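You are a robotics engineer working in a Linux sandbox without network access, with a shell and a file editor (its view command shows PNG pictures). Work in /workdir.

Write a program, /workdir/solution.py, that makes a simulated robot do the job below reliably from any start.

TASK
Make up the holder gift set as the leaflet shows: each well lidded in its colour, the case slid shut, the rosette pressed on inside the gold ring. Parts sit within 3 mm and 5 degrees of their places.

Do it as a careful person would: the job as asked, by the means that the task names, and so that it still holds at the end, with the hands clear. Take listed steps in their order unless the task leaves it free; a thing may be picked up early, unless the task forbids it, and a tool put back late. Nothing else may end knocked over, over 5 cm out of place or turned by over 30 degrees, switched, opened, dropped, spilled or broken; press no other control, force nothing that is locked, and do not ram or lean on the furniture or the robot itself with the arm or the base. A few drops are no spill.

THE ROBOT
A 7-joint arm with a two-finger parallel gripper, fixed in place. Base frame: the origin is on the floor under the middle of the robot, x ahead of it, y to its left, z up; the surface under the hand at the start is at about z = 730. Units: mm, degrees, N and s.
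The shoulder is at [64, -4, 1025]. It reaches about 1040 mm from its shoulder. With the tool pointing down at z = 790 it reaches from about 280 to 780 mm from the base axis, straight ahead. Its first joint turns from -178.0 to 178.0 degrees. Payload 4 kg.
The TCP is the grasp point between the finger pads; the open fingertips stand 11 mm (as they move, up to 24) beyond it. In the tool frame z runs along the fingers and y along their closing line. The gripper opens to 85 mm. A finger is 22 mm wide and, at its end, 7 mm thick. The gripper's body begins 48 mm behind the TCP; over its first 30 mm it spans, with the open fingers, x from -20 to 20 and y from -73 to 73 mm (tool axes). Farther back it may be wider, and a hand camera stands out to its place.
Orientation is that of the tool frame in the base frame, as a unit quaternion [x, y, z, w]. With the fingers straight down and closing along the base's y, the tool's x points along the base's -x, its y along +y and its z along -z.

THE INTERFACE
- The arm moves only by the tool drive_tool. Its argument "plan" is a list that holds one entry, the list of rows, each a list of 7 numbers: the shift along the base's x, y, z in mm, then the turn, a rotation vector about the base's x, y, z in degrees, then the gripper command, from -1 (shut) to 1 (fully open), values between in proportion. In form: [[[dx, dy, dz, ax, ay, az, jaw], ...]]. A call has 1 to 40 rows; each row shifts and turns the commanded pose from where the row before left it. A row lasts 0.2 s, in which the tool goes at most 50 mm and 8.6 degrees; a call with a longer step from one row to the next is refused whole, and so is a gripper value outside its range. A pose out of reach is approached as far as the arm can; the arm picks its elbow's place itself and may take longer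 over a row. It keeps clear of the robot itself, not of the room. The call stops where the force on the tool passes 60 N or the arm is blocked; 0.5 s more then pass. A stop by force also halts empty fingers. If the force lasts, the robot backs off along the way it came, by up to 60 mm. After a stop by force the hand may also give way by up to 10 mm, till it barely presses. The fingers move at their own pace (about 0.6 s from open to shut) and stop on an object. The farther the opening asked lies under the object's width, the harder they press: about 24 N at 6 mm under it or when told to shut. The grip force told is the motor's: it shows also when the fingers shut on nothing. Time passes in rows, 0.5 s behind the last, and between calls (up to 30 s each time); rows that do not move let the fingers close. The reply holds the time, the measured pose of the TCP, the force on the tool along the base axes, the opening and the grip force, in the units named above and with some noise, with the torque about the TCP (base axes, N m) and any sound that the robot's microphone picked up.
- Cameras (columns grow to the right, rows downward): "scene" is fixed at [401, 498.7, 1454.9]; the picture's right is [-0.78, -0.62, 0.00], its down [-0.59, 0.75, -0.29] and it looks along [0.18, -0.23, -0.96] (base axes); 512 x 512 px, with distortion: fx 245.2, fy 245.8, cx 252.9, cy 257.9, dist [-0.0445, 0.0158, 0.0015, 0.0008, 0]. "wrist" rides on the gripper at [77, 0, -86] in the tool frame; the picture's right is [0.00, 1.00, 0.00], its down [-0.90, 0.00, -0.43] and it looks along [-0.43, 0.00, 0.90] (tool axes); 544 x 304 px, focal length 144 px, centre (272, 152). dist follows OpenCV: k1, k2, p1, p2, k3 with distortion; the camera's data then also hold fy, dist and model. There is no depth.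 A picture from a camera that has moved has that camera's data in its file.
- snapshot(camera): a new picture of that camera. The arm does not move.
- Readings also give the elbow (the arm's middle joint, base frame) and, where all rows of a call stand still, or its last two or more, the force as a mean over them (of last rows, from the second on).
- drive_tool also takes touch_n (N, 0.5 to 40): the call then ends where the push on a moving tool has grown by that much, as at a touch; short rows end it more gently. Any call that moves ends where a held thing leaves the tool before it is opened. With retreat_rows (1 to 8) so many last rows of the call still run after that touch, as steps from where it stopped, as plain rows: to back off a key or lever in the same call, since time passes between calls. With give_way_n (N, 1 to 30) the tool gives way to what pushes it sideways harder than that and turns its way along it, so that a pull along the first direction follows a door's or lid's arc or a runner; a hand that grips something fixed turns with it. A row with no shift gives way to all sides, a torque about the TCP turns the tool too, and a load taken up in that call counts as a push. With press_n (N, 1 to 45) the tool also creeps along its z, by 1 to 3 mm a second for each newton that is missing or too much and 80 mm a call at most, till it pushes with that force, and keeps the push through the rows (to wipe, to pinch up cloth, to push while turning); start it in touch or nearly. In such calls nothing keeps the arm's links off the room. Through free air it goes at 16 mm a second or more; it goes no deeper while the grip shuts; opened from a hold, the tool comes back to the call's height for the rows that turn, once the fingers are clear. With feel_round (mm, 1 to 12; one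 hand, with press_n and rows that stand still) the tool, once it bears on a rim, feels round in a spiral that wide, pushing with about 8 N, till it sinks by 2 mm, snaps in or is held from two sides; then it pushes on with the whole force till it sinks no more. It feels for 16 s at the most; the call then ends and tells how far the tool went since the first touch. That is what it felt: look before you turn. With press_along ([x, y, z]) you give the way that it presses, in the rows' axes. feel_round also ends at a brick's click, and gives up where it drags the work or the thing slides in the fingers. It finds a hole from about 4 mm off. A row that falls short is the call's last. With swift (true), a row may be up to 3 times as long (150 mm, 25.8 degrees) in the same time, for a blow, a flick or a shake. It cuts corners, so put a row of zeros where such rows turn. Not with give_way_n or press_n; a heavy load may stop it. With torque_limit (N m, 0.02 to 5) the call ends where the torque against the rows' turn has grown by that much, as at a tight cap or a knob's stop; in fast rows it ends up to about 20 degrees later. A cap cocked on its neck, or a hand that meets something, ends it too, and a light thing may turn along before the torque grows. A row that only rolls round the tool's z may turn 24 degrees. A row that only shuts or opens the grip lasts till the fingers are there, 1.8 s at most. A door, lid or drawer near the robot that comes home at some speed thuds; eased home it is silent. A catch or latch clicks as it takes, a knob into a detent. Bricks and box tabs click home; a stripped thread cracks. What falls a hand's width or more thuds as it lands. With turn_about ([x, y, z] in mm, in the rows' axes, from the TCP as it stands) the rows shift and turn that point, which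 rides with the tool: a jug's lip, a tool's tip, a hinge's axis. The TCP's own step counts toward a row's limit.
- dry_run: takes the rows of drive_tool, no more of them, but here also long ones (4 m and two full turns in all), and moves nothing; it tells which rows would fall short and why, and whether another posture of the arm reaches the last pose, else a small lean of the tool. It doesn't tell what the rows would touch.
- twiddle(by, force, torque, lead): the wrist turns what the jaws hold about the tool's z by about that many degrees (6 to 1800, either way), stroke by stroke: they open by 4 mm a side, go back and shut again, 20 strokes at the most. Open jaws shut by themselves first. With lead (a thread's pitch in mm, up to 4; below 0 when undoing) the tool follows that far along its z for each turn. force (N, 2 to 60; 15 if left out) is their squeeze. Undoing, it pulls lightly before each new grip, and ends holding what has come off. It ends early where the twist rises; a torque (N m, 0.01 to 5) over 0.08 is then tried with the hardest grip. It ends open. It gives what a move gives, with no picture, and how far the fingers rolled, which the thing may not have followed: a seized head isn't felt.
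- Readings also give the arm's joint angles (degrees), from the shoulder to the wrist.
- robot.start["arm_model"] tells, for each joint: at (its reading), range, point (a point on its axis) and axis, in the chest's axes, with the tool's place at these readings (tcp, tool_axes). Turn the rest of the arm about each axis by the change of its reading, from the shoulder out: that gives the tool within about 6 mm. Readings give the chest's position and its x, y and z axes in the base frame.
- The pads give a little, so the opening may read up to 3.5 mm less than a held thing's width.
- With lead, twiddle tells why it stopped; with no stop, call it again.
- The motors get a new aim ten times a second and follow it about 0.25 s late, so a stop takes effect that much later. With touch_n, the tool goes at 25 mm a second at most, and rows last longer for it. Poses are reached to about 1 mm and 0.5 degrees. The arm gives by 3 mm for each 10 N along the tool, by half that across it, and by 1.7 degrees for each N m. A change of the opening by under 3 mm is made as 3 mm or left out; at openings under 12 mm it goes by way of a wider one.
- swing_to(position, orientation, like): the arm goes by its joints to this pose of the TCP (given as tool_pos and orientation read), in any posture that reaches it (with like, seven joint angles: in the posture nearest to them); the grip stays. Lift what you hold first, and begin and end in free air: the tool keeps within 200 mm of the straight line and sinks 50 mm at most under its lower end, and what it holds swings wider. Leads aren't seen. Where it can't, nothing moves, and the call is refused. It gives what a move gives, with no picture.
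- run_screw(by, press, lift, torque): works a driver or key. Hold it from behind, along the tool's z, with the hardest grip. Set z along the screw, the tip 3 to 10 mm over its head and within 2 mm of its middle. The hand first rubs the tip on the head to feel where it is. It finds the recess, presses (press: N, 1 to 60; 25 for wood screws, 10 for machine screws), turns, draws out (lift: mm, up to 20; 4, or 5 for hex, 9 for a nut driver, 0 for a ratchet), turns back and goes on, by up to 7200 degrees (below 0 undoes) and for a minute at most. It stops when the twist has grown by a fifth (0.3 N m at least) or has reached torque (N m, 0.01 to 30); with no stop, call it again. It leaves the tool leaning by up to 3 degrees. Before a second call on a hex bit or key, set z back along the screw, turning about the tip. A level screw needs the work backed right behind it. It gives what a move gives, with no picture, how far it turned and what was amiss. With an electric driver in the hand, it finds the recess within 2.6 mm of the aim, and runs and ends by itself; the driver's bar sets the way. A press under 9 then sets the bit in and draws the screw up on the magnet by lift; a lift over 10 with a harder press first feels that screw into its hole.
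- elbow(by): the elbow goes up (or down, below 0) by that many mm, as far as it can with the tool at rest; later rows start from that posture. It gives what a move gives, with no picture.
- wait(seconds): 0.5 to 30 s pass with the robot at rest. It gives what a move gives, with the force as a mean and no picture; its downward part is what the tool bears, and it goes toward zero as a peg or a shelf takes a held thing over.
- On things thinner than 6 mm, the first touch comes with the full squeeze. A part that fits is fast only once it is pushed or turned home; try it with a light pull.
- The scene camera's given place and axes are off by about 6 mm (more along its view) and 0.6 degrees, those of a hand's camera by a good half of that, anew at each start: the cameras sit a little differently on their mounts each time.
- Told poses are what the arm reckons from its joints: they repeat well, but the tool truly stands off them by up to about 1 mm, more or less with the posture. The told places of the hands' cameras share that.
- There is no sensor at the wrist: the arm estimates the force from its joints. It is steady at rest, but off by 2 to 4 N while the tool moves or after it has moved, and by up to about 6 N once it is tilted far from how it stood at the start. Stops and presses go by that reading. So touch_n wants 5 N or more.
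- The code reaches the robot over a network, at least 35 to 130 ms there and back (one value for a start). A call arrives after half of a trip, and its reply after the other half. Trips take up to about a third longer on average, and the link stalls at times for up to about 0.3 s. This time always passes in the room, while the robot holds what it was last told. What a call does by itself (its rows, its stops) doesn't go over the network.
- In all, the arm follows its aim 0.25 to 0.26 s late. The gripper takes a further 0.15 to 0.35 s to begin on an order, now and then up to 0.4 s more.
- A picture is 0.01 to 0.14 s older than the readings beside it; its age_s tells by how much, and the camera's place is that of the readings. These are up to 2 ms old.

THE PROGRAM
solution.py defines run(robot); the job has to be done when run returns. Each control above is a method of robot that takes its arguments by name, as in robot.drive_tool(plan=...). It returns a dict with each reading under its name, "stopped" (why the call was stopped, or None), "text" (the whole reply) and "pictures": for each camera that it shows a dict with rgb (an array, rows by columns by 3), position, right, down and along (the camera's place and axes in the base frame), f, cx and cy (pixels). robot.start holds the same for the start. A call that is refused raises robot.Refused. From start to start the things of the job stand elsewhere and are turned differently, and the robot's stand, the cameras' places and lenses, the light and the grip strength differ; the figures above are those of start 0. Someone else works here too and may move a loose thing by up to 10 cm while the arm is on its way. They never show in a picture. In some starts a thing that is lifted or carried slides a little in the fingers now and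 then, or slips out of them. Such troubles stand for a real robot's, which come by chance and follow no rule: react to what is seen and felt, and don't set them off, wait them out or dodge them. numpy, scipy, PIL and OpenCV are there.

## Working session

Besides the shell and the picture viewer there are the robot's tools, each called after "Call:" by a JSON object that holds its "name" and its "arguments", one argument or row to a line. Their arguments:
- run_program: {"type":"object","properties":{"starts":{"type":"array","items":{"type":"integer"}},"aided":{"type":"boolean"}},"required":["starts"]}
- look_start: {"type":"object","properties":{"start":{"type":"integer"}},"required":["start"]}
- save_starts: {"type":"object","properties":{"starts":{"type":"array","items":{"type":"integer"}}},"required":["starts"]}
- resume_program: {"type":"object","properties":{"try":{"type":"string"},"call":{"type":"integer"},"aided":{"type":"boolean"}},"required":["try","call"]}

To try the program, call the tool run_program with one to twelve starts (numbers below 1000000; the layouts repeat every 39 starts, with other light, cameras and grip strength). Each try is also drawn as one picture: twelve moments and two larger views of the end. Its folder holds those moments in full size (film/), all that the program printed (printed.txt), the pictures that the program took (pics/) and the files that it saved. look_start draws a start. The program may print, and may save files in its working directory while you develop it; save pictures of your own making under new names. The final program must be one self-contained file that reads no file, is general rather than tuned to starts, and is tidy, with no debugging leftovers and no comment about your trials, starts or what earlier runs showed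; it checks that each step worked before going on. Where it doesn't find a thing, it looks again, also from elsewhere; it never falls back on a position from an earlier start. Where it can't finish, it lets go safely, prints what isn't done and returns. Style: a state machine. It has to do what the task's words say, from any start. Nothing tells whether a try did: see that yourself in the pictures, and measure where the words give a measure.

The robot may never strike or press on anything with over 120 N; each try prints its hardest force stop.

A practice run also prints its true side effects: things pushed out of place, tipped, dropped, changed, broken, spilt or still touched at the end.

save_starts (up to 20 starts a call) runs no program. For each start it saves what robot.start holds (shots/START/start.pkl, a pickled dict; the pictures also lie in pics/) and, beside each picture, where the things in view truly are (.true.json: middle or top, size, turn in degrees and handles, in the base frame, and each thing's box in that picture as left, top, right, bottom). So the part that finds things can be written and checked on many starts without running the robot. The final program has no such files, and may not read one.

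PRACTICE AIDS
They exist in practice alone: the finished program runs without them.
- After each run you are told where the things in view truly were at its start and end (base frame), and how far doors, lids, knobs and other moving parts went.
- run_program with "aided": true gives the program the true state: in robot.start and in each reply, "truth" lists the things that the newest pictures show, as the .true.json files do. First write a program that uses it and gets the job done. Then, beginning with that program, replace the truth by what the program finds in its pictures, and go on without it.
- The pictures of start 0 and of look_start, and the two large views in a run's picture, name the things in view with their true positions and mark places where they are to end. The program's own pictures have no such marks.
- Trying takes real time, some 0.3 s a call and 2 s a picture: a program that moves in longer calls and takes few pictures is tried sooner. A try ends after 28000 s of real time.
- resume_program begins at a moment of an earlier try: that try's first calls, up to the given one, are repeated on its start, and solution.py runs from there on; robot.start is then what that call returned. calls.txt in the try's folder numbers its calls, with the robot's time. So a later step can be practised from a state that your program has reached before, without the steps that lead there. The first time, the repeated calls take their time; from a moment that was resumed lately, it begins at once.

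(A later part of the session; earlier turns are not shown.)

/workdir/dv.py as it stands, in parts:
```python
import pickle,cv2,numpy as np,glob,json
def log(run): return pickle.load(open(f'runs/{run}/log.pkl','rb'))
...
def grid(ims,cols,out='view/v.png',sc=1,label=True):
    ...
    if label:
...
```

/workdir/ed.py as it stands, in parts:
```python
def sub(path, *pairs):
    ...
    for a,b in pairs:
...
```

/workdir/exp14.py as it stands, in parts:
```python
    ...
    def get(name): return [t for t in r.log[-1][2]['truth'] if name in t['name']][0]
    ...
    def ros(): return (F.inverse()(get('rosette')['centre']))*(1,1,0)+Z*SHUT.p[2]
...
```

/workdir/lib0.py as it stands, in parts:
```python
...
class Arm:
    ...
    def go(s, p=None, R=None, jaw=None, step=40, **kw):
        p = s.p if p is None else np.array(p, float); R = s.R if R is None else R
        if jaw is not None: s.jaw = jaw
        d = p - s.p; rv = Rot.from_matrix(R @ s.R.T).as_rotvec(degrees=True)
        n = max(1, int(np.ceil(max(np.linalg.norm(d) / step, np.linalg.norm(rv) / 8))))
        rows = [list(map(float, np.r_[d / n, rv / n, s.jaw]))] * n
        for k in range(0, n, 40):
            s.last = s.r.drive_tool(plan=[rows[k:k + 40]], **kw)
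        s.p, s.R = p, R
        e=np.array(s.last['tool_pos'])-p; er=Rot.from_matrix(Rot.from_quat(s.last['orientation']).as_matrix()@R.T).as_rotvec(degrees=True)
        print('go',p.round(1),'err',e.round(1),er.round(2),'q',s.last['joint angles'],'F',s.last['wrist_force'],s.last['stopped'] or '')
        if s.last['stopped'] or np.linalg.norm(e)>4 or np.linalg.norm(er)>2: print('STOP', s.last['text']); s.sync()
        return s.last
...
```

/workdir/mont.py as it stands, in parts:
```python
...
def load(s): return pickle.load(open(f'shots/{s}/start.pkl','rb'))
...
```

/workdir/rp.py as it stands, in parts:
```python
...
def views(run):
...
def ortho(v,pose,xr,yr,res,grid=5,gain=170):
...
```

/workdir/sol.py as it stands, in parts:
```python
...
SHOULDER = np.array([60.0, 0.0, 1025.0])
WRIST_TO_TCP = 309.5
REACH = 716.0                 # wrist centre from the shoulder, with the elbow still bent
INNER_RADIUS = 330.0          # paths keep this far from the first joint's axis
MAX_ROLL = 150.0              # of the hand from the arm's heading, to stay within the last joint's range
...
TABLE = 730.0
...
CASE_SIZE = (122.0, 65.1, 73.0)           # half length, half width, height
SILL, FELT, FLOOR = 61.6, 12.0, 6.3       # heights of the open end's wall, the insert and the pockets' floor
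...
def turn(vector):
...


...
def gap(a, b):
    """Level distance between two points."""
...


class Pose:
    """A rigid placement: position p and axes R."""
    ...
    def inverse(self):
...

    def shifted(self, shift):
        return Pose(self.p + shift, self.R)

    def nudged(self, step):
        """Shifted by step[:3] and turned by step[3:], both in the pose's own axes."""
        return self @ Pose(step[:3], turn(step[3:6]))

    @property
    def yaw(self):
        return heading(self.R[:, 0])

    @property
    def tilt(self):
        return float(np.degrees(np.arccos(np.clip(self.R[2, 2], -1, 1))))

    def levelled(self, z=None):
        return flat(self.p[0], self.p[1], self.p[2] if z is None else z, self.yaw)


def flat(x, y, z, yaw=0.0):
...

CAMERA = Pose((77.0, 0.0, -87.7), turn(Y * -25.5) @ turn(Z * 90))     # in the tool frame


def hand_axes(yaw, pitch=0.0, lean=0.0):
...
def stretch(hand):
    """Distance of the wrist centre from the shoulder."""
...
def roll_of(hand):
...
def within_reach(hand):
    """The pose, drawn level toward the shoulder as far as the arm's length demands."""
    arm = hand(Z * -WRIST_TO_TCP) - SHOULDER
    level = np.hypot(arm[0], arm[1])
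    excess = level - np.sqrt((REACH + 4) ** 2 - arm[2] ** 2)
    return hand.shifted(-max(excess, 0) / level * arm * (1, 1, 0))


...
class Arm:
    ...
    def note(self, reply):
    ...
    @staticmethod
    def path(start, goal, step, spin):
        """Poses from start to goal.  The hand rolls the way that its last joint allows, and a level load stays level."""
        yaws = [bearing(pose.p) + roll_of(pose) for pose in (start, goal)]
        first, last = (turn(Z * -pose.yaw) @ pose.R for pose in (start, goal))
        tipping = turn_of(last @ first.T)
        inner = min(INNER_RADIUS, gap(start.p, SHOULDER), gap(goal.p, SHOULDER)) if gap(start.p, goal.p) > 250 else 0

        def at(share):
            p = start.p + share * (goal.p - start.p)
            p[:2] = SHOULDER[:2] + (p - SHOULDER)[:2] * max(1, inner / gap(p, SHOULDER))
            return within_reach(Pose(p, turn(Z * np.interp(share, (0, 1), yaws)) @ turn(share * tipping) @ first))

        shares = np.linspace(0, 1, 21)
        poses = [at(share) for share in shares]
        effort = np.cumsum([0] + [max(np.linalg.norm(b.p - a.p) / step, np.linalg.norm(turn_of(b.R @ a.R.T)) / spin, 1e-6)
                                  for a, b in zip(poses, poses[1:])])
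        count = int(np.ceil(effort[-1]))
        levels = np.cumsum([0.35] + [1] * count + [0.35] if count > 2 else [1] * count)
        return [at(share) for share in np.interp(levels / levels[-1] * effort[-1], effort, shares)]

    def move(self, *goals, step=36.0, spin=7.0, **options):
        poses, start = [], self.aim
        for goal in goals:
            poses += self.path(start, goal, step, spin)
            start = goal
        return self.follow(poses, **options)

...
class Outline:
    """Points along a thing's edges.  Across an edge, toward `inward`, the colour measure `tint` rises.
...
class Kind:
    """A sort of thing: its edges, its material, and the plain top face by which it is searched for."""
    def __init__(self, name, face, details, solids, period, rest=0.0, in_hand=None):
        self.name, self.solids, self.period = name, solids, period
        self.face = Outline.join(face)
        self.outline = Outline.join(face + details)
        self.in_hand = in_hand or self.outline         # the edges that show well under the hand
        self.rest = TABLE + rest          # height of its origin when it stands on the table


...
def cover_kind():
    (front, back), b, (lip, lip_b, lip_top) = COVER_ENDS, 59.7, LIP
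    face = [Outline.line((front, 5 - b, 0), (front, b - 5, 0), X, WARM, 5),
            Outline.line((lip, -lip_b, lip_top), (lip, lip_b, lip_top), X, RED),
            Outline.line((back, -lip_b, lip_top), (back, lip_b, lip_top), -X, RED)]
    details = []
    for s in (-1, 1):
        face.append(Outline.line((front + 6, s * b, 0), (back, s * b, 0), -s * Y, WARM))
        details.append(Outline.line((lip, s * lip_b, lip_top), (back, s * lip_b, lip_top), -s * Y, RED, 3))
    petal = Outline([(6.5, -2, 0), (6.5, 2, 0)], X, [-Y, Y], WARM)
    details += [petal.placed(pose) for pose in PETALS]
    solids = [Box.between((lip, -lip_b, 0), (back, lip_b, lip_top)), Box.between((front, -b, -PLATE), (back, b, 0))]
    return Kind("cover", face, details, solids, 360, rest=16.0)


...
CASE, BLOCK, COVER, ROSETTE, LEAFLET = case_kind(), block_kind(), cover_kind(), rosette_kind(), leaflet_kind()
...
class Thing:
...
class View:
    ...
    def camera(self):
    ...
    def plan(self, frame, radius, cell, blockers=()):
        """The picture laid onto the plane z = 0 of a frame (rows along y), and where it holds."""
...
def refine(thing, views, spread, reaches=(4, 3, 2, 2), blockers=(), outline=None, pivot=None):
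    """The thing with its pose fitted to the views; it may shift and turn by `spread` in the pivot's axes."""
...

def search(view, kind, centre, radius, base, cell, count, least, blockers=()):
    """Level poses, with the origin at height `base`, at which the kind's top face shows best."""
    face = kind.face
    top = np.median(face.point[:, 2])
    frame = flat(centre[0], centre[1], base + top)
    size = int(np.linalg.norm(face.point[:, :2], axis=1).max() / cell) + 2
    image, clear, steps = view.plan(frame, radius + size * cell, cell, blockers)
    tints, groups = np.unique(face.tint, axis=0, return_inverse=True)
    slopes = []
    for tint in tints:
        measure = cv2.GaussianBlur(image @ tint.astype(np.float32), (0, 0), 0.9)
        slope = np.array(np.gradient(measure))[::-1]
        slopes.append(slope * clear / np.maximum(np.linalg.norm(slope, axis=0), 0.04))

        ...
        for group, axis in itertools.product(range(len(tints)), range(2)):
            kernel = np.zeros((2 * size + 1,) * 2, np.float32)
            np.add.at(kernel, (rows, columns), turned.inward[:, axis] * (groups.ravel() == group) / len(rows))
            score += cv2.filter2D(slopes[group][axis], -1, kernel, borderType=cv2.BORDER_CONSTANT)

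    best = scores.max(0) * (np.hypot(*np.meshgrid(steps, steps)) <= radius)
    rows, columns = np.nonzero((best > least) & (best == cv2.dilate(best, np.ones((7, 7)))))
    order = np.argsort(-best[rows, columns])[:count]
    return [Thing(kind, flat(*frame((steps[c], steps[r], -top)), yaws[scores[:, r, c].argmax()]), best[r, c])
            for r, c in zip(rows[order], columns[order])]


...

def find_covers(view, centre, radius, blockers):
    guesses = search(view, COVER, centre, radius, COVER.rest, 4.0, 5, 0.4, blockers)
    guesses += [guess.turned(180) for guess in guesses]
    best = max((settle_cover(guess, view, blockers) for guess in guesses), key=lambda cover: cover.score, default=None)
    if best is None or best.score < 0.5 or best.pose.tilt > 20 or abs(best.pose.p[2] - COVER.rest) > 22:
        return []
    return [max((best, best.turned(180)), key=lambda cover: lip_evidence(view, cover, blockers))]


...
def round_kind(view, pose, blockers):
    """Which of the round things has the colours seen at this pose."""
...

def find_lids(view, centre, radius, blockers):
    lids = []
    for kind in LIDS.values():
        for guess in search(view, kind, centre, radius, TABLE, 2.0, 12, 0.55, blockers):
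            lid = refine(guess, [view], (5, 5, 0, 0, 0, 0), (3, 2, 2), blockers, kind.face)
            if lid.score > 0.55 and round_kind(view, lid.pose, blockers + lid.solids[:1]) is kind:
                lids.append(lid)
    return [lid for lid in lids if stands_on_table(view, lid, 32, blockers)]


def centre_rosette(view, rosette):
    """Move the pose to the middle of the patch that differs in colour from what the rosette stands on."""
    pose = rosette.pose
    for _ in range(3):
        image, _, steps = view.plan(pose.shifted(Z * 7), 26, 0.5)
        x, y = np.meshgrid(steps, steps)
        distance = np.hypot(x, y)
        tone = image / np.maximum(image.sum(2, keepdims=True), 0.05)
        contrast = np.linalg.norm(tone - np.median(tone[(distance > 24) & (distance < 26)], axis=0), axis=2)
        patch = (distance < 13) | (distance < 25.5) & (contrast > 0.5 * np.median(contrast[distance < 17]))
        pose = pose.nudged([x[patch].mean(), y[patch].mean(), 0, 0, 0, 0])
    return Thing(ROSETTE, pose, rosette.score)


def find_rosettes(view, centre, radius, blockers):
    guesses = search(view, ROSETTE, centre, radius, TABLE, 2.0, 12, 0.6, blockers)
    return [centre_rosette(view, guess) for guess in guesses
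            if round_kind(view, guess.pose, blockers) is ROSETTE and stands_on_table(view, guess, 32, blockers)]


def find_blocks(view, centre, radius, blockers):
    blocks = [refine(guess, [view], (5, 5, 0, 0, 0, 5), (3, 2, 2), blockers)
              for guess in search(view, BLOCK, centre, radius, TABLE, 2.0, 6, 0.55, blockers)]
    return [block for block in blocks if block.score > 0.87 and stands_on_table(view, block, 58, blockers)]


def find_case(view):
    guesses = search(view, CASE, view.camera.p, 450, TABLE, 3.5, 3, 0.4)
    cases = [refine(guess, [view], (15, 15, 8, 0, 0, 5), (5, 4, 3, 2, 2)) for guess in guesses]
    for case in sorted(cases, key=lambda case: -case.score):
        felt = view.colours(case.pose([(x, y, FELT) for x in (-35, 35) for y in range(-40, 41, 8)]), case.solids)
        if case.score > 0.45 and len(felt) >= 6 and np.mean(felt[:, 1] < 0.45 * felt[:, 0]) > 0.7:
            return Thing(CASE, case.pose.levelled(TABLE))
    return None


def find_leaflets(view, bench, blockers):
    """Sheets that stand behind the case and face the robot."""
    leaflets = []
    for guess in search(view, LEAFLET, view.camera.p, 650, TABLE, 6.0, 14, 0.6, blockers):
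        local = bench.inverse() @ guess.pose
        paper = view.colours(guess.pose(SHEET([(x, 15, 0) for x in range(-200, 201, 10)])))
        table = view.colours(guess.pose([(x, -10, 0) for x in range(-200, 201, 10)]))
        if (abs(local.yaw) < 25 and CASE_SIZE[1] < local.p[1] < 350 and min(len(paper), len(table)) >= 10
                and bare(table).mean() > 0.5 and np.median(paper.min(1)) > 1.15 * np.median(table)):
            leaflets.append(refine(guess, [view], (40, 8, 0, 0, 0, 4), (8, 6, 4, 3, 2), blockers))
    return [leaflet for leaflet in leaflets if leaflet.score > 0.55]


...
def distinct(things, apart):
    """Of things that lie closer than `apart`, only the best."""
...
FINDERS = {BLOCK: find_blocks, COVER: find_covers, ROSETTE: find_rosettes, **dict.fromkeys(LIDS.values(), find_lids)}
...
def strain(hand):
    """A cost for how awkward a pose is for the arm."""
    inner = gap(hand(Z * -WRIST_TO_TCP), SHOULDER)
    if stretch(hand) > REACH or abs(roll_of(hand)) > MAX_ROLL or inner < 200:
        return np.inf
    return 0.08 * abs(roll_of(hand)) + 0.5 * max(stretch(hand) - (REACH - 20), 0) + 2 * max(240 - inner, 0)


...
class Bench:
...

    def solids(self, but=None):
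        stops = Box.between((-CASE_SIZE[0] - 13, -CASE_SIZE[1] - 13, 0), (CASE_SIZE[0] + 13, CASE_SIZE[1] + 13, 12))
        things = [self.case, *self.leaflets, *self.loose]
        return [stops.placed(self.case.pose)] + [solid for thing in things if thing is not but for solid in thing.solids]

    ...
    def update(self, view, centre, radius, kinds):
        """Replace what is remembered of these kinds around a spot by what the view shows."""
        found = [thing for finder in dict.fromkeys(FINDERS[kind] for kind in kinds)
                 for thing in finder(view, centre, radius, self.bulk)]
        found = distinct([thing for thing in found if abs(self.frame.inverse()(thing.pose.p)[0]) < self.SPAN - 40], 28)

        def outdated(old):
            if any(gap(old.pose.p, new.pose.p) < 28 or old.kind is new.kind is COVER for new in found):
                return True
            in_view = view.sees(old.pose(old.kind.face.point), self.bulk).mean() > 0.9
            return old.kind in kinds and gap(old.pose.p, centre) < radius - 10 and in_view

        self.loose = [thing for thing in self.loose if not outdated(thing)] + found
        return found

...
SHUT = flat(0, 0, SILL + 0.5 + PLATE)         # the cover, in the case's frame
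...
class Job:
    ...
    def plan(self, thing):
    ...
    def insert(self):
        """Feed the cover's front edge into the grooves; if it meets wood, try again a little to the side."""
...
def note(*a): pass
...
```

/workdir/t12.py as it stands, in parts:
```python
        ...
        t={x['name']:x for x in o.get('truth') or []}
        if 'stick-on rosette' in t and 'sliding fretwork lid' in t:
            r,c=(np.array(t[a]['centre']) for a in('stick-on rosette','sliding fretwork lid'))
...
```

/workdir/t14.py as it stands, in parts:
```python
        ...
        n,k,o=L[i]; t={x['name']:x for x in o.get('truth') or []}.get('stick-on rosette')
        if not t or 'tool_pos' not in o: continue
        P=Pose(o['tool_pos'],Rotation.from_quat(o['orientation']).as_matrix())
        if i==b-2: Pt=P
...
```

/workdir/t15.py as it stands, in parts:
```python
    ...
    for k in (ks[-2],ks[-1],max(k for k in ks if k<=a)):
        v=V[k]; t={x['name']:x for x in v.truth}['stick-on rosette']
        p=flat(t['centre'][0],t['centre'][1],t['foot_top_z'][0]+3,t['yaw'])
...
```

```bash
cd /workdir; python3 - <<'E'
from rp import *
L=log('042_start7')
for i in range(240,len(L)):
    n,k,o=L[i]
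    if 'tool_pos' in o:
        P=Pose(o['tool_pos'],Rotation.from_quat(o['orientation']).as_matrix())
        print(i,n,len(k.get('plan',[[]])[0]),P.p,'r %.0f'%gap(P.p,SHOULDER),'inner %.0f'%gap(P(Z*-WRIST_TO_TCP),SHOULDER),'roll %.0f'%roll_of(P),o.get('joint angles') or o.get('joint_angles'),o['stopped'],o['text'][:260].replace('\n','|'))
print(L[0][2]['arm_model'])
E
sed -n '/== pinch/,$p' runs/042_start4/notes.txt | head -8;  python3 - <<'E'
import sys; sys.path.insert(0,'/workdir')
import os; os.chdir('/workdir')
from rp import *
L=log('042_start4')
for i in range(248,258):
    n,k,o=L[i]
    if 'tool_pos' in o:
        P=Pose(o['tool_pos'],Rotation.from_quat(o['orientation']).as_matrix())
        print(i,n,len(k.get('plan',[[]])[0]),P.p,'r %.0f'%gap(P.p,SHOULDER),'inner %.0f'%gap(P(Z*-WRIST_TO_TCP),SHOULDER),'roll %.0f'%roll_of(P),o['wrist_force'],o['stopped'])
E
```

```text
240 drive_tool 4 [255.5 277.5 832.3] r 339 inner 340 roll -10 [47.9, 24.7, -8.8, 123.5, 7.0, 32.3, -16.8] None t: 432.4|tool_pos: [255.5, 277.5, 832.3]|orientation: [0.924, 0.382, 0.0, 0.001]|wrist_force: [-0.1, 1.6, -0.5]|moment: [-0.19, 0.16, -0.03]|gripper_width: 60.5|grasp_force: 0.1|joint angles: [47.9, 24.7, -8.8, 123.5, 7.0, 32.3, -16.8]|elbow: [180.9, 126.0, 14
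242 drive_tool 17 [234.5 254.2 821.2] r 308 inner 217 roll 79 [8.8, 56.1, -86.0, 144.8, 90.5, 65.9, -21.5] None t: 438.6|tool_pos: [234.5, 254.2, 821.2]|orientation: [0.381, 0.912, 0.141, 0.059]|wrist_force: [1.0, 1.2, -0.9]|moment: [-0.25, 0.24, 0.01]|gripper_width: 52.4|grasp_force: 0.0|joint angles: [8.8, 56.1, -86.0, 144.8, 90.5, 65.9, -21.5]|elbow: [403.0, 42.1, 12
243 drive_tool 2 [234.5 254.3 821.2] r 308 inner 217 roll 79 [8.9, 56.0, -85.9, 144.8, 90.5, 65.9, -21.6] None t: 439.6|tool_pos: [234.5, 254.3, 821.2]|orientation: [0.382, 0.911, 0.141, 0.059]|wrist_force: [1.0, 1.2, -0.8]|moment: [-0.23, 0.25, 0.01]|gripper_width: 52.4|grasp_force: 0.1|joint angles: [8.9, 56.0, -85.9, 144.8, 90.5, 65.9, -21.6]|elbow: [403.0, 42.1, 12
244 drive_tool 2 [234.3 253.3 821.2] r 307 inner 216 roll 79 [8.9, 56.0, -86.0, 145.0, 90.5, 65.9, -21.8] None t: 440.6|tool_pos: [234.3, 253.3, 821.2]|orientation: [0.381, 0.912, 0.141, 0.059]|wrist_force: [-0.7, 1.0, -0.8]|moment: [-0.22, -0.12, -0.03]|gripper_width: 52.4|grasp_force: 0.1|joint angles: [8.9, 56.0, -86.0, 145.0, 90.5, 65.9, -21.8]|elbow: [403.0, 41.9,
245 drive_tool 7 [233.7 253.4 949.1] r 307 inner 217 roll 79 [-7.5, 45.7, -112.1, 131.6, 61.5, 73.2, 3.0] None t: 442.6|tool_pos: [233.7, 253.4, 949.1]|orientation: [0.38, 0.912, 0.139, 0.059]|wrist_force: [-2.2, 0.9, -0.5]|moment: [-0.16, -0.33, -0.19]|gripper_width: 52.4|grasp_force: 0.1|joint angles: [-7.5, 45.7, -112.1, 131.6, 61.5, 73.2, 3.0]|elbow: [352.9, -53.1,
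{'at': [-4.43, 30.93, -39.43, 67.53, 19.08, 87.69, 148.42], 'range': [[-175.0, 175.0], [-126.0, 126.0], [-175.0, 175.0], [2.0, 145.0], [-175.0, 175.0], [-117.0, 117.0], [-175.0, 175.0]], 'point': [[60.0, 0.0, -128.4], [59.6, -5.4, 0.0], [166.9, -20.1, 180.5], [271.6, -23.2, 363.0], [446.1, 90.9, 357.0], [536.2, 146.4, 352.8], [536.3, 146.6, 185.4]], 'axis': [[0.0, 0.0, 1.0], [0.0772, 0.997, 0.0], [-0.5125, 0.0397, -0.8578], [-0.4835, 0.8122, 0.3264], [-0.8516, -0.5227, 0.039], [-0.5231, 0.8523, -0.0003], [-0.0012, -0.0004, 1.0]], 'slides': [False, False, False, False, False, False, False], 'tcp': [536.5, 146.7, 43.3], 'tool_axes': [[-1.0, 0.0008, -0.0012], [0.0008, 1.0, 0.0004], [0.0012, 0.0004, -1.0]]}
[248] == pinch
[255] == choose
[255] == herd
[257]   seen rosette 0.82488585 [-236.1 -261.7    0. ] ERR [0.3 0.5 0.5] yaw 9.3 tilt 0
[257]   edge 0.98 [0. 0. 0.] [0.  0.  0.1]
[257]   inset 13.75
[257] == pinch
[262]   squeeze 44.50 44.90 0.00
249 drive_tool 17 [125.2 289.8 806.7] r 297 inner 223 roll 57 [2.6, 0.4, 0.6] None
250 drive_tool 2 [124.8 289.9 799.4] r 297 inner 224 roll 57 [0.6, 0.1, 1.1] None
251 drive_tool 1 [125.3 291.3 794.3] r 299 inner 225 roll 57 [1.7, 0.7, 1.6] None
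252 drive_tool 5 [125.4 291.9 781.5] r 299 inner 228 roll 57 [1.4, -0.3, 1.5] None
253 drive_tool 10 [125.9 293.  780.6] r 300 inner 229 roll 57 [2.1, -0.2, 1.1] None
254 drive_tool 4 [125.9 293.1 780.7] r 300 inner 229 roll 57 [2.2, -0.2, 1.1] None
255 drive_tool 2 [125.5 291.3 786.2] r 299 inner 227 roll 57 [1.9, -0.2, 1.6] None
256 drive_tool 19 [149.3 312.  831.8] r 325 inner 326 roll -30 [1.0, -0.7, 0.3] None
```

```bash
cd /workdir; python3 - <<'E'
from rp import *
import glob
ims=[]
for s in (1,5,8,4):
    V,case=views(f'042_start{s}'); txt=open(f'runs/042_start{s}/notes.txt').read()
    a=int(re.findall(r'\[(\d+)\] == survey',txt)[-1]); ks=[k for k in sorted(V) if k>a][:3]
    F=case.pose
    parts=[ortho(V[k],F,xr,(-330,260),1.4,grid=0,gain=130) for k,xr in zip(ks[::-1],((-520,-140),(-140,140),(140,520)))]
    ims.append(np.hstack(parts))
grid(ims,2)
E
python3 - <<'E'
import json,glob,numpy as np
T=np.array([[1,-1],[1,1]])/2**.5
for s in range(39):
    f=glob.glob(f'/workdir/shots/{s}/*scene*.true.json') or glob.glob(f'/workdir/shots/{s}/pics/*scene*.true.json')
    if not f: print(s,'none'); continue
    t=json.load(open(f[0])); t=t if isinstance(t,list) else t['things']
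    g=lambda n:([x for x in t if n in x['name']] or [None])[0]
    c=np.array(g('case')['centre'][:2]); r=lambda x:(T@(np.array(x['centre'][:2])-c)).round().astype(int).tolist() if x else None
    print(s,'sh',(T@(np.array([60,0])-c)).round().astype(int).tolist(),'cov',r(g('sliding')),round((g('sliding')['yaw']+45+180)%360-180),g('sliding')['tilt'],'ros',r(g('rosette')),end=' | ' if s%2==0 else '\n')
E
```

```text
0 sh [-78, -631] cov [284, -114] -131 4 ros [-353, -141] | Traceback (most recent call last):
  File "<stdin>", line 8, in <module>
TypeError: 'NoneType' object is not subscriptable
```

View /workdir/view/v.png

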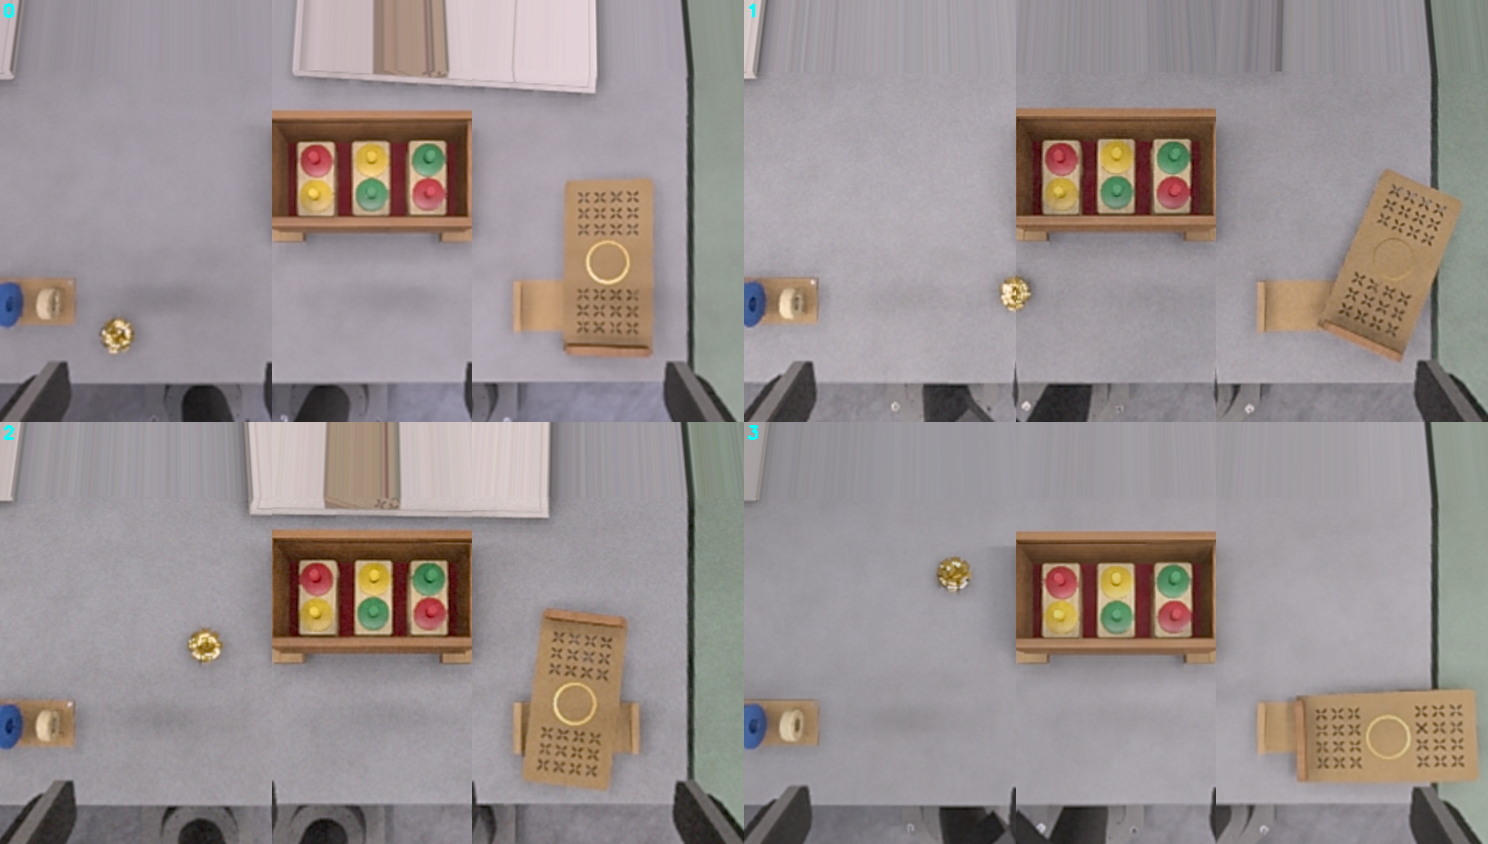

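```bash
cd /workdir; cat > t16.py <<'E'
from rp import *
import sys,glob
T=turn(Z*45)
def cover_fit(v,case,ros=None):
    c=Thing(COVER,case.pose@SHUT)
    c=refine(c,[v],(4,1.5,1,0.3,0.3,0.5),(4,3,2,2),case.solids+(ros.solids if ros else []))
    return c
def edge(v,pose,R,z,tint,reaches=(5,4,3,3)):
    o=Outline.ring((0,0,z),R,1,tint,96)
    k=Kind('r',[o],[],[],0)
    return refine(Thing(k,pose),[v],(4,4,0,0,0,0),reaches)
def cen(v,pose,zs=7,rmax=25):
    ring=pose
    for _ in range(4):
        image,_,steps=v.plan(pose.shifted(Z*zs),34,0.5)
        x,y=np.meshgrid(steps,steps); d=np.hypot(x,y)
        tone=image/np.maximum(image.sum(2,keepdims=True),0.05)
        bg=np.median(tone[(d>31)&(d<34)],axis=0)
        contrast=np.linalg.norm(tone-bg,axis=2)
        o=pose.inverse()(ring.p); inring=np.hypot(x-o[0],y-o[1])<rmax
        w=np.clip(contrast/np.median(contrast[d<17])*2-0.5,0,1)*inring*(d<24); w[d<17]=1
        pose=pose.nudged([(x*w).sum()/w.sum(),(y*w).sum()/w.sum(),0,0,0,0])
    return pose
rows=[]
for s in (1,2,3,4,6,8):
    V,case=views(f'042_start{s}'); ks=sorted(V)
    for k in ks[-2:]:
        v=V[k]; t={x['name']:np.array(x['centre']) for x in v.truth}
        true=(T@(t['stick-on rosette']-t['sliding fretwork lid']))[:2]+(4.6,0)
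        c=cover_fit(v,case,Thing(ROSETTE,case.pose@SHUT)); I=c.pose.inverse()
        es=[centre_rosette(v,Thing(ROSETTE,c.pose)).pose,cen(v,c.pose)]+[edge(v,c.pose,R,5,tint).pose for R,tint in ((22,(0,1,-2)),(22,(-0.6,1,-0.6)),(21,(-0.6,1,-0.6)))]
        e=np.array([I(p.p)[:2]-true for p in es]); rows.append(e)
        print(s,true.round(1),'%.2f'%c.score,*e.round(1))
print(np.mean(rows,0).round(2).tolist(),'\n',np.std(rows,0).round(2).tolist())
E
python3 t16.py
```

```text
1 [ 3.2 -0. ] 0.79 [ 0.9 -0.7] [-0.5  1.1] [-3.7 -3.4] [-3.9 -3.1] [-7.  -1.7]
1 [ 3.2 -0. ] 0.80 [ 0.9 -0.8] [-0.4  0.9] [-4.  -3.3] [-4.  -3.1] [-2.8 -4.2]
2 [ 1.8 -0. ] 0.86 [1.6 0.7] [0.6 2.2] [-2.9 -3.3] [ 2.4 -1.2] [-3.3  0.4]
2 [ 3.2 -0. ] 0.83 [0.5 0.6] [-0.8  2.3] [-4.2 -3.5] [-2.3 -0. ] [-3.4 -0.5]
3 [ 1.8 -0. ] 0.96 [-0.3  0.3] [-0.2  1.1] [-5.   0.8] [-3.  -2.9] [-4.3 -3.2]
3 [ 1.8 -0. ] 0.98 [-0.3  0.5] [-0.1  1.1] [-5.4 -0. ] [-1.9 -3.1] [-2.9 -4. ]
4 [1.1 2.1] 0.68 [ 0.3 -0.2] [-0.3  0.5] [-1.4 -5.4] [-4.7 -3.5] [-5.5 -2.2]
4 [0.4 1.4] 0.72 [0.8 0.6] [0.3 1.3] [-0.4 -4.9] [-0.6 -4.6] [-4.2 -3.3]
6 [2.5 0.7] 0.92 [ 0.6 -2.5] [-0.2 -0.1] [-5. -3.] [-4.9 -3. ] [-6.6 -2.6]
6 [ 3.2 -0. ] 0.95 [ 0.2 -1.2] [-0.9  0.7] [-5.6 -2.2] [-3.1 -3.5] [-4.8 -3.8]
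8 [ 3.2 -0. ] 0.88 [ 0.3 -1.6] [-0.6  0.8] [-4.2 -3.6] [-3.7 -3.4] [ 0.8 -2.8]
8 [ 3.2 -0. ] 0.84 [ 0.3 -1.5] [-0.7  0.7] [-4.  -3.4] [-3.9 -3.3] [-2.1 -4.4]
[[0.47, -0.47], [-0.32, 1.05], [-3.83, -2.94], [-2.79, -2.9], [-3.85, -2.69]] 
 [[0.51, 1.0], [0.41, 0.63], [1.52, 1.71], [1.96, 1.13], [2.02, 1.41]]
```

```bash
cd /workdir; python3 - <<'E'
import re
s=open('t16.py').read()
s=s[:s.index('rows=[]')]+'''
rows=[];ims=[]
for s in (1,2,3,4,6,8):
    V,case=views(f'042_start{s}'); ks=sorted(V)
    for k in ks[-1:]:
        v=V[k]; t={x['name']:np.array(x['centre']) for x in v.truth}
        true=(T@(t['stick-on rosette']-t['sliding fretwork lid']))[:2]+(4.6,0)
        c=cover_fit(v,case,Thing(ROSETTE,case.pose@SHUT)); I=c.pose.inverse()
        e=np.array([I(cen(v,c.pose,z,r).p)[:2]-true for z,r in ((7,25),(7,26),(7,27),(3,25),(11,25))]); rows.append(e)
        print(s,true.round(1),I(v.camera.p).round(),*e.round(1))
        image,_,steps=v.plan(c.pose.shifted(Z*7),34,0.25); x,y=np.meshgrid(steps,steps); d=np.hypot(x,y)
        tone=image/np.maximum(image.sum(2,keepdims=True),0.05); bg=np.median(tone[(d>31)&(d<34)],axis=0)
        con=np.linalg.norm(tone-bg,axis=2); con/=np.median(con[d<17])
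        g=(tone-bg)@(-1,1,0); g/=np.median(g[d<17])
        a=[np.clip(image*150,0,255)]+[np.repeat(np.clip(q*160,0,255)[...,None],3,2) for q in (con,g)]
        a=[np.ascontiguousarray(i[::-1]).astype(np.uint8) for i in a]
        for i in a: cv2.circle(i,(int(136+true[0]*4),int(136-true[1]*4)),88,(0,255,255),1)
        ims.append(np.vstack(a))
print(np.mean(rows,0).round(2).tolist(),'\\n',np.std(rows,0).round(2).tolist())
grid(ims,6)
'''
open('t17.py','w').write(s)
E
python3 t17.py
```

```text
1 [ 3.2 -0. ] [  5.   2. 149.] [-0.4  0.9] [0.1 1.1] [0.3 1.2] [-0.8  0.9] [-0.1  0.9]
2 [ 3.2 -0. ] [  0.  -1. 148.] [-0.8  2.3] [-0.4  2.7] [-0.1  3. ] [-1.   2.4] [-0.7  2.1]
3 [ 1.8 -0. ] [  4.   4. 149.] [-0.1  1.1] [-0.   1.2] [-0.   1.2] [-0.5  1. ] [-0.   1.2]
4 [0.4 1.4] [  5.   1. 146.] [0.3 1.3] [0.5 1.8] [0.6 2.1] [0.2 1.1] [0.5 1.4]
6 [ 3.2 -0. ] [  3.   1. 150.] [-0.9  0.7] [-0.4  0.8] [-0.3  0.8] [-1.2  0.9] [-0.6  0.7]
8 [ 3.2 -0. ] [ -1.  -2. 147.] [-0.7  0.7] [-0.2  0.9] [-0.2  0.9] [-0.9  1.1] [-0.6  0.6]
[[-0.43, 1.17], [-0.07, 1.44], [0.04, 1.55], [-0.7, 1.23], [-0.24, 1.14]] 
 [[0.41, 0.54], [0.3, 0.67], [0.29, 0.77], [0.46, 0.55], [0.41, 0.51]]
```

View /workdir/view/v.png

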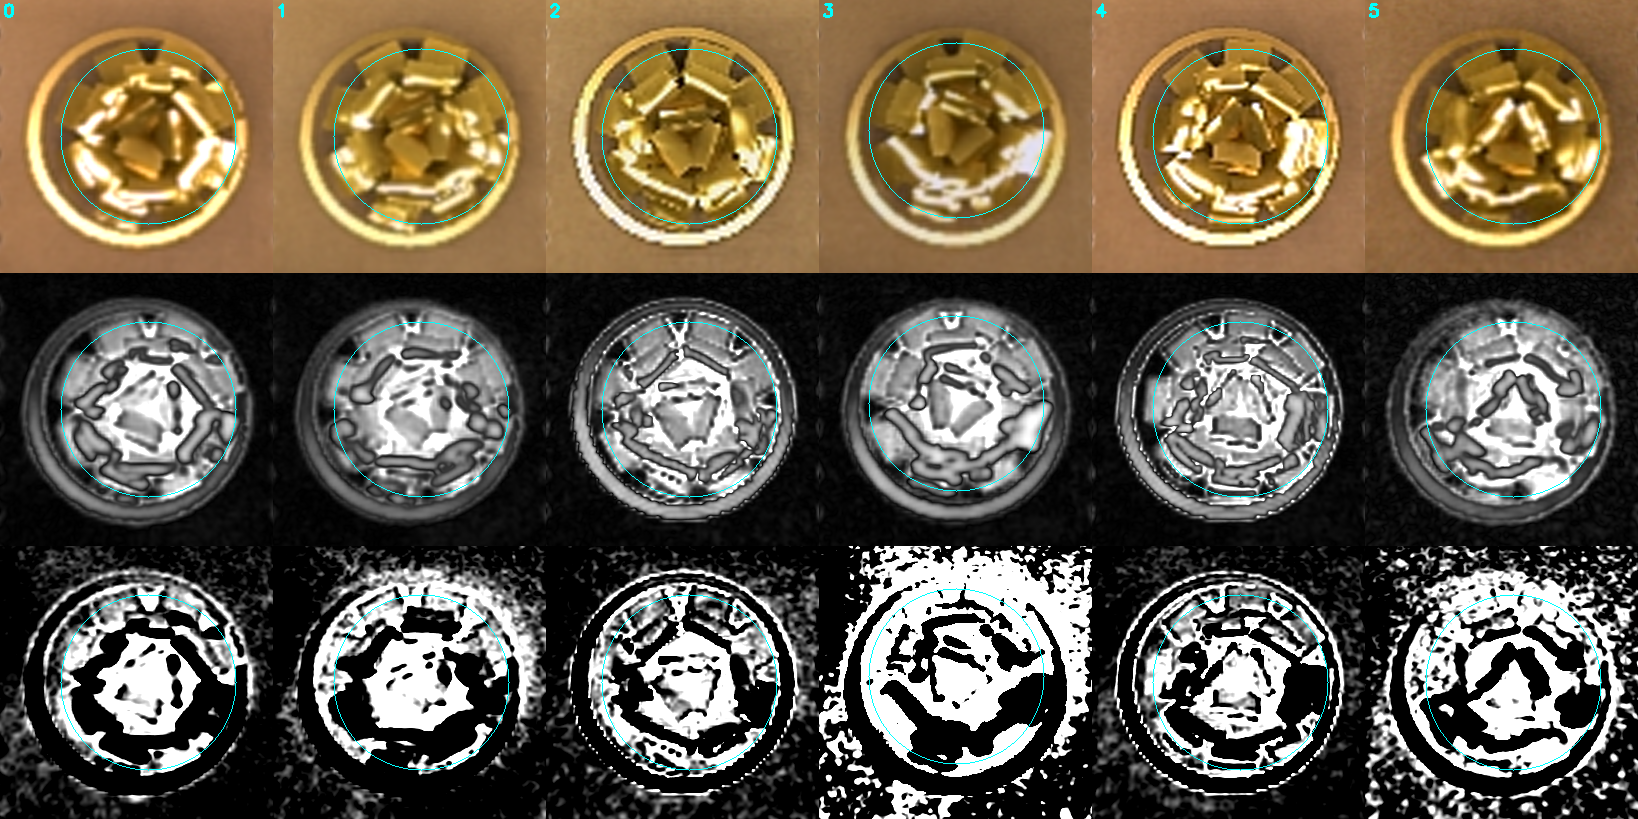

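```bash
cd /workdir; python3 - <<'E'
s=open('t16.py').read()
s=s[:s.index('rows=[]')]+'''
def cen(v,pose,thr,gl,rmax,rd=24):
    image,_,steps=v.plan(pose.shifted(Z*7),34,0.5)
    x,y=np.meshgrid(steps,steps); r=np.hypot(x,y)
    tone=image/np.maximum(image.sum(2,keepdims=True),0.05); out=(r>30)&(r<33)
    contrast=np.linalg.norm(tone-np.median(tone[out],axis=0),axis=2)
    glare=image[...,1]/np.median(image[out][:,1])
    m=(contrast>thr*np.median(contrast[r<17]))|(glare>gl)
    c=np.zeros(2)
    for _ in range(8):
        d=np.hypot(x-c[0],y-c[1]); w=m&(r<rmax)&(d<rd)|(d<17)
        c=np.array([x[w].mean(),y[w].mean()])
    return c
rows=[]
opts=[(0.5,9,25),(0.5,1.2,25),(0.4,1.2,25),(0.3,1.2,25),(0.5,1.2,24),(0.4,1.2,24),(0.4,1.05,24.5),(0.6,1.05,24.5)]
for s in (1,2,3,4,6,8):
    V,case=views(f'042_start{s}'); ks=sorted(V)
    for k in ks[-2:]:
        v=V[k]; t={x['name']:np.array(x['centre']) for x in v.truth}
        true=(T@(t['stick-on rosette']-t['sliding fretwork lid']))[:2]+(4.6,0)
        c=cover_fit(v,case,Thing(ROSETTE,case.pose@SHUT))
        e=np.array([cen(v,c.pose,*o)-true for o in opts]); rows.append(e)
        print(s,true.round(1),*e.round(1))
print(np.mean(rows,0).round(2).tolist(),'\\n',np.std(rows,0).round(2).tolist())
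'''
open('t17.py','w').write(s)
E
python3 t17.py
```

```text
1 [ 3.2 -0. ] [-0.6  1.4] [-0.2  0.3] [-0.4  0.2] [-0.6  0.1] [-0.8  0.2] [-1.1  0.1] [-0.8  0.1] [-0.3 -0.1]
1 [ 3.2 -0. ] [-0.4  0.9] [-0.1  0.1] [-0.3  0.2] [-0.5  0.1] [-0.7  0.1] [-1.   0.1] [-0.7  0. ] [-0.3 -0.2]
2 [ 1.8 -0. ] [0.6 2.3] [0.6 0.8] [0.5 0.7] [0.3 0.7] [0.  0.6] [-0.2  0.5] [0.1 0.5] [0.4 0.6]
2 [ 3.2 -0. ] [-0.8  2.4] [-0.9  0.7] [-1.   0.6] [-1.1  0.3] [-1.4  0.5] [-1.7  0.4] [-1.3  0.3] [-1.   0.5]
3 [ 1.8 -0. ] [-0.3  1.3] [0.3 0.4] [0.1 0.6] [0.  0.6] [-0.4  0.2] [-0.5  0.3] [-0.2  0.4] [0.  0.2]
3 [ 1.8 -0. ] [-0.1  1.2] [0.2 0.6] [0.  0.7] [-0.1  0.7] [-0.4  0.3] [-0.6  0.4] [-0.2  0.5] [0.  0.3]
4 [1.1 2.1] [-0.3  0.6] [0.2 0.2] [0.  0.1] [ 0.  -0.1] [-0.3 -0.5] [-0.4 -0.6] [-0.2 -0.4] [ 0.1 -0.4]
4 [0.4 1.4] [0.3 1.4] [0.7 1. ] [0.6 0.8] [0.6 0.7] [0.3 0.3] [0.3 0.2] [0.4 0.3] [0.7 0.4]
6 [2.5 0.7] [-0.3  0.2] [ 0.1 -1. ] [ 0.  -0.9] [-0.1 -0.9] [-0.5 -0.9] [-0.7 -0.8] [-0.4 -0.7] [-0.1 -0.8]
6 [ 3.2 -0. ] [-0.9  0.9] [-0.5 -0.1] [-0.6 -0. ] [-0.8  0. ] [-1.2 -0.1] [-1.3 -0. ] [-1.  0.] [-0.8 -0. ]
8 [ 3.2 -0. ] [-0.7  1.1] [-0.6  0. ] [-0.7  0.1] [-1.  -0.1] [-1.3 -0. ] [-1.5 -0. ] [-1.2 -0.1] [-0.8 -0.2]
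8 [ 3.2 -0. ] [-0.7  0.9] [-0.7  0. ] [-0.9  0. ] [-1.1 -0. ] [-1.4 -0.1] [-1.7 -0.1] [-1.3 -0.1] [-0.8 -0.1]
[[-0.35, 1.23], [-0.08, 0.24], [-0.22, 0.26], [-0.36, 0.18], [-0.68, 0.05], [-0.85, 0.03], [-0.55, 0.07], [-0.24, 0.03]] 
 [[0.41, 0.6], [0.48, 0.51], [0.51, 0.46], [0.55, 0.43], [0.55, 0.4], [0.59, 0.37], [0.55, 0.35], [0.49, 0.39]]
```

```bash
cd /workdir; cp -r src src_v2; cat > /tmp/e1.py <<'E'
from ed import sub
sub('a_head',
("REACH = 716.0                 # wrist centre from the shoulder, with the elbow still bent\n",
 "FOLD, REACH = 255.0, 716.0    # how near to the shoulder and how far from it the wrist centre may be\n"))
sub('b_geom',
('''    """The pose, drawn level toward the shoulder as far as the arm's length demands."""
    arm = hand(Z * -WRIST_TO_TCP) - SHOULDER
    level = np.hypot(arm[0], arm[1])
    excess = level - np.sqrt((REACH + 4) ** 2 - arm[2] ** 2)
    return hand.shifted(-max(excess, 0) / level * arm * (1, 1, 0))
''','''    """The pose, moved level toward the shoulder or away from it as far as the arm demands."""
    arm = hand(Z * -WRIST_TO_TCP) - SHOULDER
    level = np.hypot(arm[0], arm[1])
    limits = np.sqrt(np.maximum(np.square([FOLD - 4, REACH + 4]) - arm[2] ** 2, 0))
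    return hand.shifted((np.clip(level, *limits) / level - 1) * arm * (1, 1, 0))
'''))
sub('c_arm',
('''    def path(start, goal, step, spin):
        """Poses from start to goal.  The hand rolls the way that its last joint allows, and a level load stays level."""
''','''    def path(start, goal, step, spin, about):
        """Poses from start to goal, along which the point `about` of the tool frame goes straight.

        The hand rolls the way that its last joint allows, and a level load stays level.
        """
'''),
('''            p = start.p + share * (goal.p - start.p)
''','''            axes = turn(Z * np.interp(share, (0, 1), yaws)) @ turn(share * tipping) @ first
            p = start(about) + share * (goal(about) - start(about)) - axes @ about
'''),
("within_reach(Pose(p, turn(Z * np.interp(share, (0, 1), yaws)) @ turn(share * tipping) @ first))","within_reach(Pose(p, axes))"),
("step=36.0, spin=7.0, **options","step=36.0, spin=7.0, about=np.zeros(3), **options"),
("self.path(start, goal, step, spin)","self.path(start, goal, step, spin, about)"))
sub('d_shapes',
("        self.rest = TABLE + rest          # height of its origin when it stands on the table\n","        self.rest = rest                  # height of its origin over what it stands on\n"),
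("360, rest=16.0)","360, rest=12.0)"))
sub('e_sight',
('''def search(view, kind, centre, radius, base, cell, count, least, blockers=()):
    """Level poses, with the origin at height `base`, at which the kind's top face shows best."""
''','''def search(view, kind, ground, radius, cell, count, least, blockers=()):
    """Poses on the plane z = 0 of `ground`, within a radius of its origin, at which the kind's top face shows best."""
'''),
("    frame = flat(centre[0], centre[1], base + top)\n","    frame = ground @ Pose(Z * (kind.rest + top))\n"),
("flat(*frame((steps[c], steps[r], -top)), yaws[scores[:, r, c].argmax()])","frame @ flat(steps[c], steps[r], -top, yaws[scores[:, r, c].argmax()])"))
sub('b_geom',('''

CAMERA =''','''

def table_at(point):
    return flat(point[0], point[1], TABLE)


CAMERA ='''))
sub('f_find',
('''def find_covers(view, centre, radius, blockers):
    guesses = search(view, COVER, centre, radius, COVER.rest, 4.0, 5, 0.4, blockers)
''','''def find_covers(view, ground, radius, blockers):
    guesses = search(view, COVER, ground, radius, 4.0, 5, 0.4, blockers)
'''),
("    if best is None or best.score < 0.5 or best.pose.tilt > 20 or abs(best.pose.p[2] - COVER.rest) > 22:\n        return []\n",
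 "    if best is None or best.score < 0.5:\n        return []\n    local = ground.inverse() @ best.pose\n    if local.tilt > 20 or abs(local.p[2] - COVER.rest) > 26:\n        return []\n"),
("def find_lids(view, centre,","def find_lids(view, ground,"),("search(view, kind, centre, radius, TABLE, 2.0","search(view, kind, ground, radius, 2.0"),
("def find_rosettes(view, centre,","def find_rosettes(view, ground,"),("search(view, ROSETTE, centre, radius, TABLE, 2.0","search(view, ROSETTE, ground, radius, 2.0"),
("def find_blocks(view, centre,","def find_blocks(view, ground,"),("search(view, BLOCK, centre, radius, TABLE, 2.0","search(view, BLOCK, ground, radius, 2.0"),
("search(view, CASE, view.camera.p, 450, TABLE, 3.5","search(view, CASE, table_at(view.camera.p), 450, 3.5"),
("search(view, LEAFLET, view.camera.p, 650, TABLE, 6.0","search(view, LEAFLET, table_at(view.camera.p), 650, 6.0"),
('''def centre_rosette(view, rosette):
    """Move the pose to the middle of the patch that differs in colour from what the rosette stands on."""
    pose = rosette.pose
    for _ in range(3):
        image, _, steps = view.plan(pose.shifted(Z * 7), 26, 0.5)
        x, y = np.meshgrid(steps, steps)
        distance = np.hypot(x, y)
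        tone = image / np.maximum(image.sum(2, keepdims=True), 0.05)
        contrast = np.linalg.norm(tone - np.median(tone[(distance > 24) & (distance < 26)], axis=0), axis=2)
''','''def off_colour(image, background):
    """How far the colour, whatever its brightness, is from that of the pixels marked as background."""
    tone = image / np.maximum(image.sum(2, keepdims=True), 0.05)
    return np.linalg.norm(tone - np.median(tone[background], axis=0), axis=2)


def centre_rosette(view, rosette):
    """Move the pose to the middle of the patch that differs in colour from the table."""
    pose = rosette.pose
    for _ in range(3):
        image, _, steps = view.plan(pose.shifted(Z * 7), 26, 0.5)
        x, y = np.meshgrid(steps, steps)
        distance = np.hypot(x, y)
        contrast = off_colour(image, (distance > 24) & (distance < 26))
'''),
('''def find_rosettes(''','''def rosette_on_cover(view, cover):
    """The rosette's place in the cover's frame, or None: the middle of a patch that is yellower or brighter than the wood."""
    image, clear, steps = view.plan(cover.pose.shifted(Z * 7), 105, 0.5)
    x, y = np.meshgrid(steps, steps)
    radius = np.hypot(x, y)
    around = (radius > 30) & (radius < 33)
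    contrast, glare = off_colour(image, around), image[..., 1] / np.median(image[around][:, 1])
    wood = clear & (np.abs(y) < 52) & ((radius < 25) | (radius > 29.5))

    density = cv2.blur((wood & (contrast > 0.06) & (glare > 0.55)).astype(np.float32), (60, 60))
    _, most, _, spot = cv2.minMaxLoc(density)
    note("  density", most)  # DEV
    if most < 0.35:
        return None
    spot = steps[list(spot)]
    for _ in range(10):
        distance = np.hypot(x - spot[0], y - spot[1])
        gold = (contrast > 0.5 * np.median(contrast[distance < 17])) | (glare > 1.2)
        patch = (distance < 17) | (distance < 24) & gold & wood
        spot = np.array([x[patch].mean(), y[patch].mean()])
    return np.r_[spot, 0]


def find_rosettes('''),
('''def find_case(view):''','''def find_strays(views, kind, levels, blockers):
    """Blocks or lids that have come to lie somewhere in the case, perhaps atilt."""
    guesses = [guess for level in levels for guess in search(views[0], kind, level, CASE_SIZE[0], 2.0, 4, 0.35, blockers)]
    strays = [refine(guess, views, (5, 5, 6, 10, 10, 6 if kind.period else 0), (7, 5, 4, 3, 2, 2), blockers) for guess in guesses]
    return [stray for stray in strays if kind is BLOCK or round_kind(views[0], stray.pose, blockers + stray.solids[:1]) is kind]


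def find_case(view):'''))
sub('g_plan',
('''    inner = gap(hand(Z * -WRIST_TO_TCP), SHOULDER)
    if stretch(hand) > REACH or abs(roll_of(hand)) > MAX_ROLL or inner < 200:
        return np.inf
    return 0.08 * abs(roll_of(hand)) + 0.5 * max(stretch(hand) - (REACH - 20), 0) + 2 * max(240 - inner, 0)
''','''    length, roll = stretch(hand), abs(roll_of(hand))
    if not FOLD < length < REACH or roll > MAX_ROLL:
        return np.inf
    return 0.08 * roll + 0.5 * max(length - (REACH - 20), 0) + max(FOLD + 30 - length, 0)
'''),
('''        found = [thing for finder in dict.fromkeys(FINDERS[kind] for kind in kinds)
                 for thing in finder(view, centre, radius, self.bulk)]
''','''        found = [thing for finder in dict.fromkeys(FINDERS[kind] for kind in kinds)
                 for thing in finder(view, table_at(centre), radius, self.bulk)]
        if COVER in kinds and gap(centre, self.sill.p) < radius + 120 and all(thing.kind is not COVER for thing in found):
            ramps = [self.sill @ Pose(R=turn(Y * slope)) @ Pose((90, 0, -6)) for slope in (0, 8, 16, 23)]
            found += distinct([cover for ramp in ramps for cover in find_covers(view, ramp, 70, self.bulk)], np.inf)
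'''),
('''    def solids(self, but=None):''','''    @property
    def sill(self):
        """The outer edge of the case's open end, on which a fallen cover may lean."""
        return self.case.pose @ Pose((CASE_SIZE[0], 0, SILL))

    def solids(self, but=None):'''))
E
PYTHONPATH=. python3 /tmp/e1.py; cat ed.py
```

```text
def sub(path, *pairs):
    path='src/'+path+'.py'; s=open(path).read()
    for a,b in pairs:
        assert s.count(a)==1,(path,a,s.count(a))
        s=s.replace(a,b)
    open(path,'w').write(s)
```

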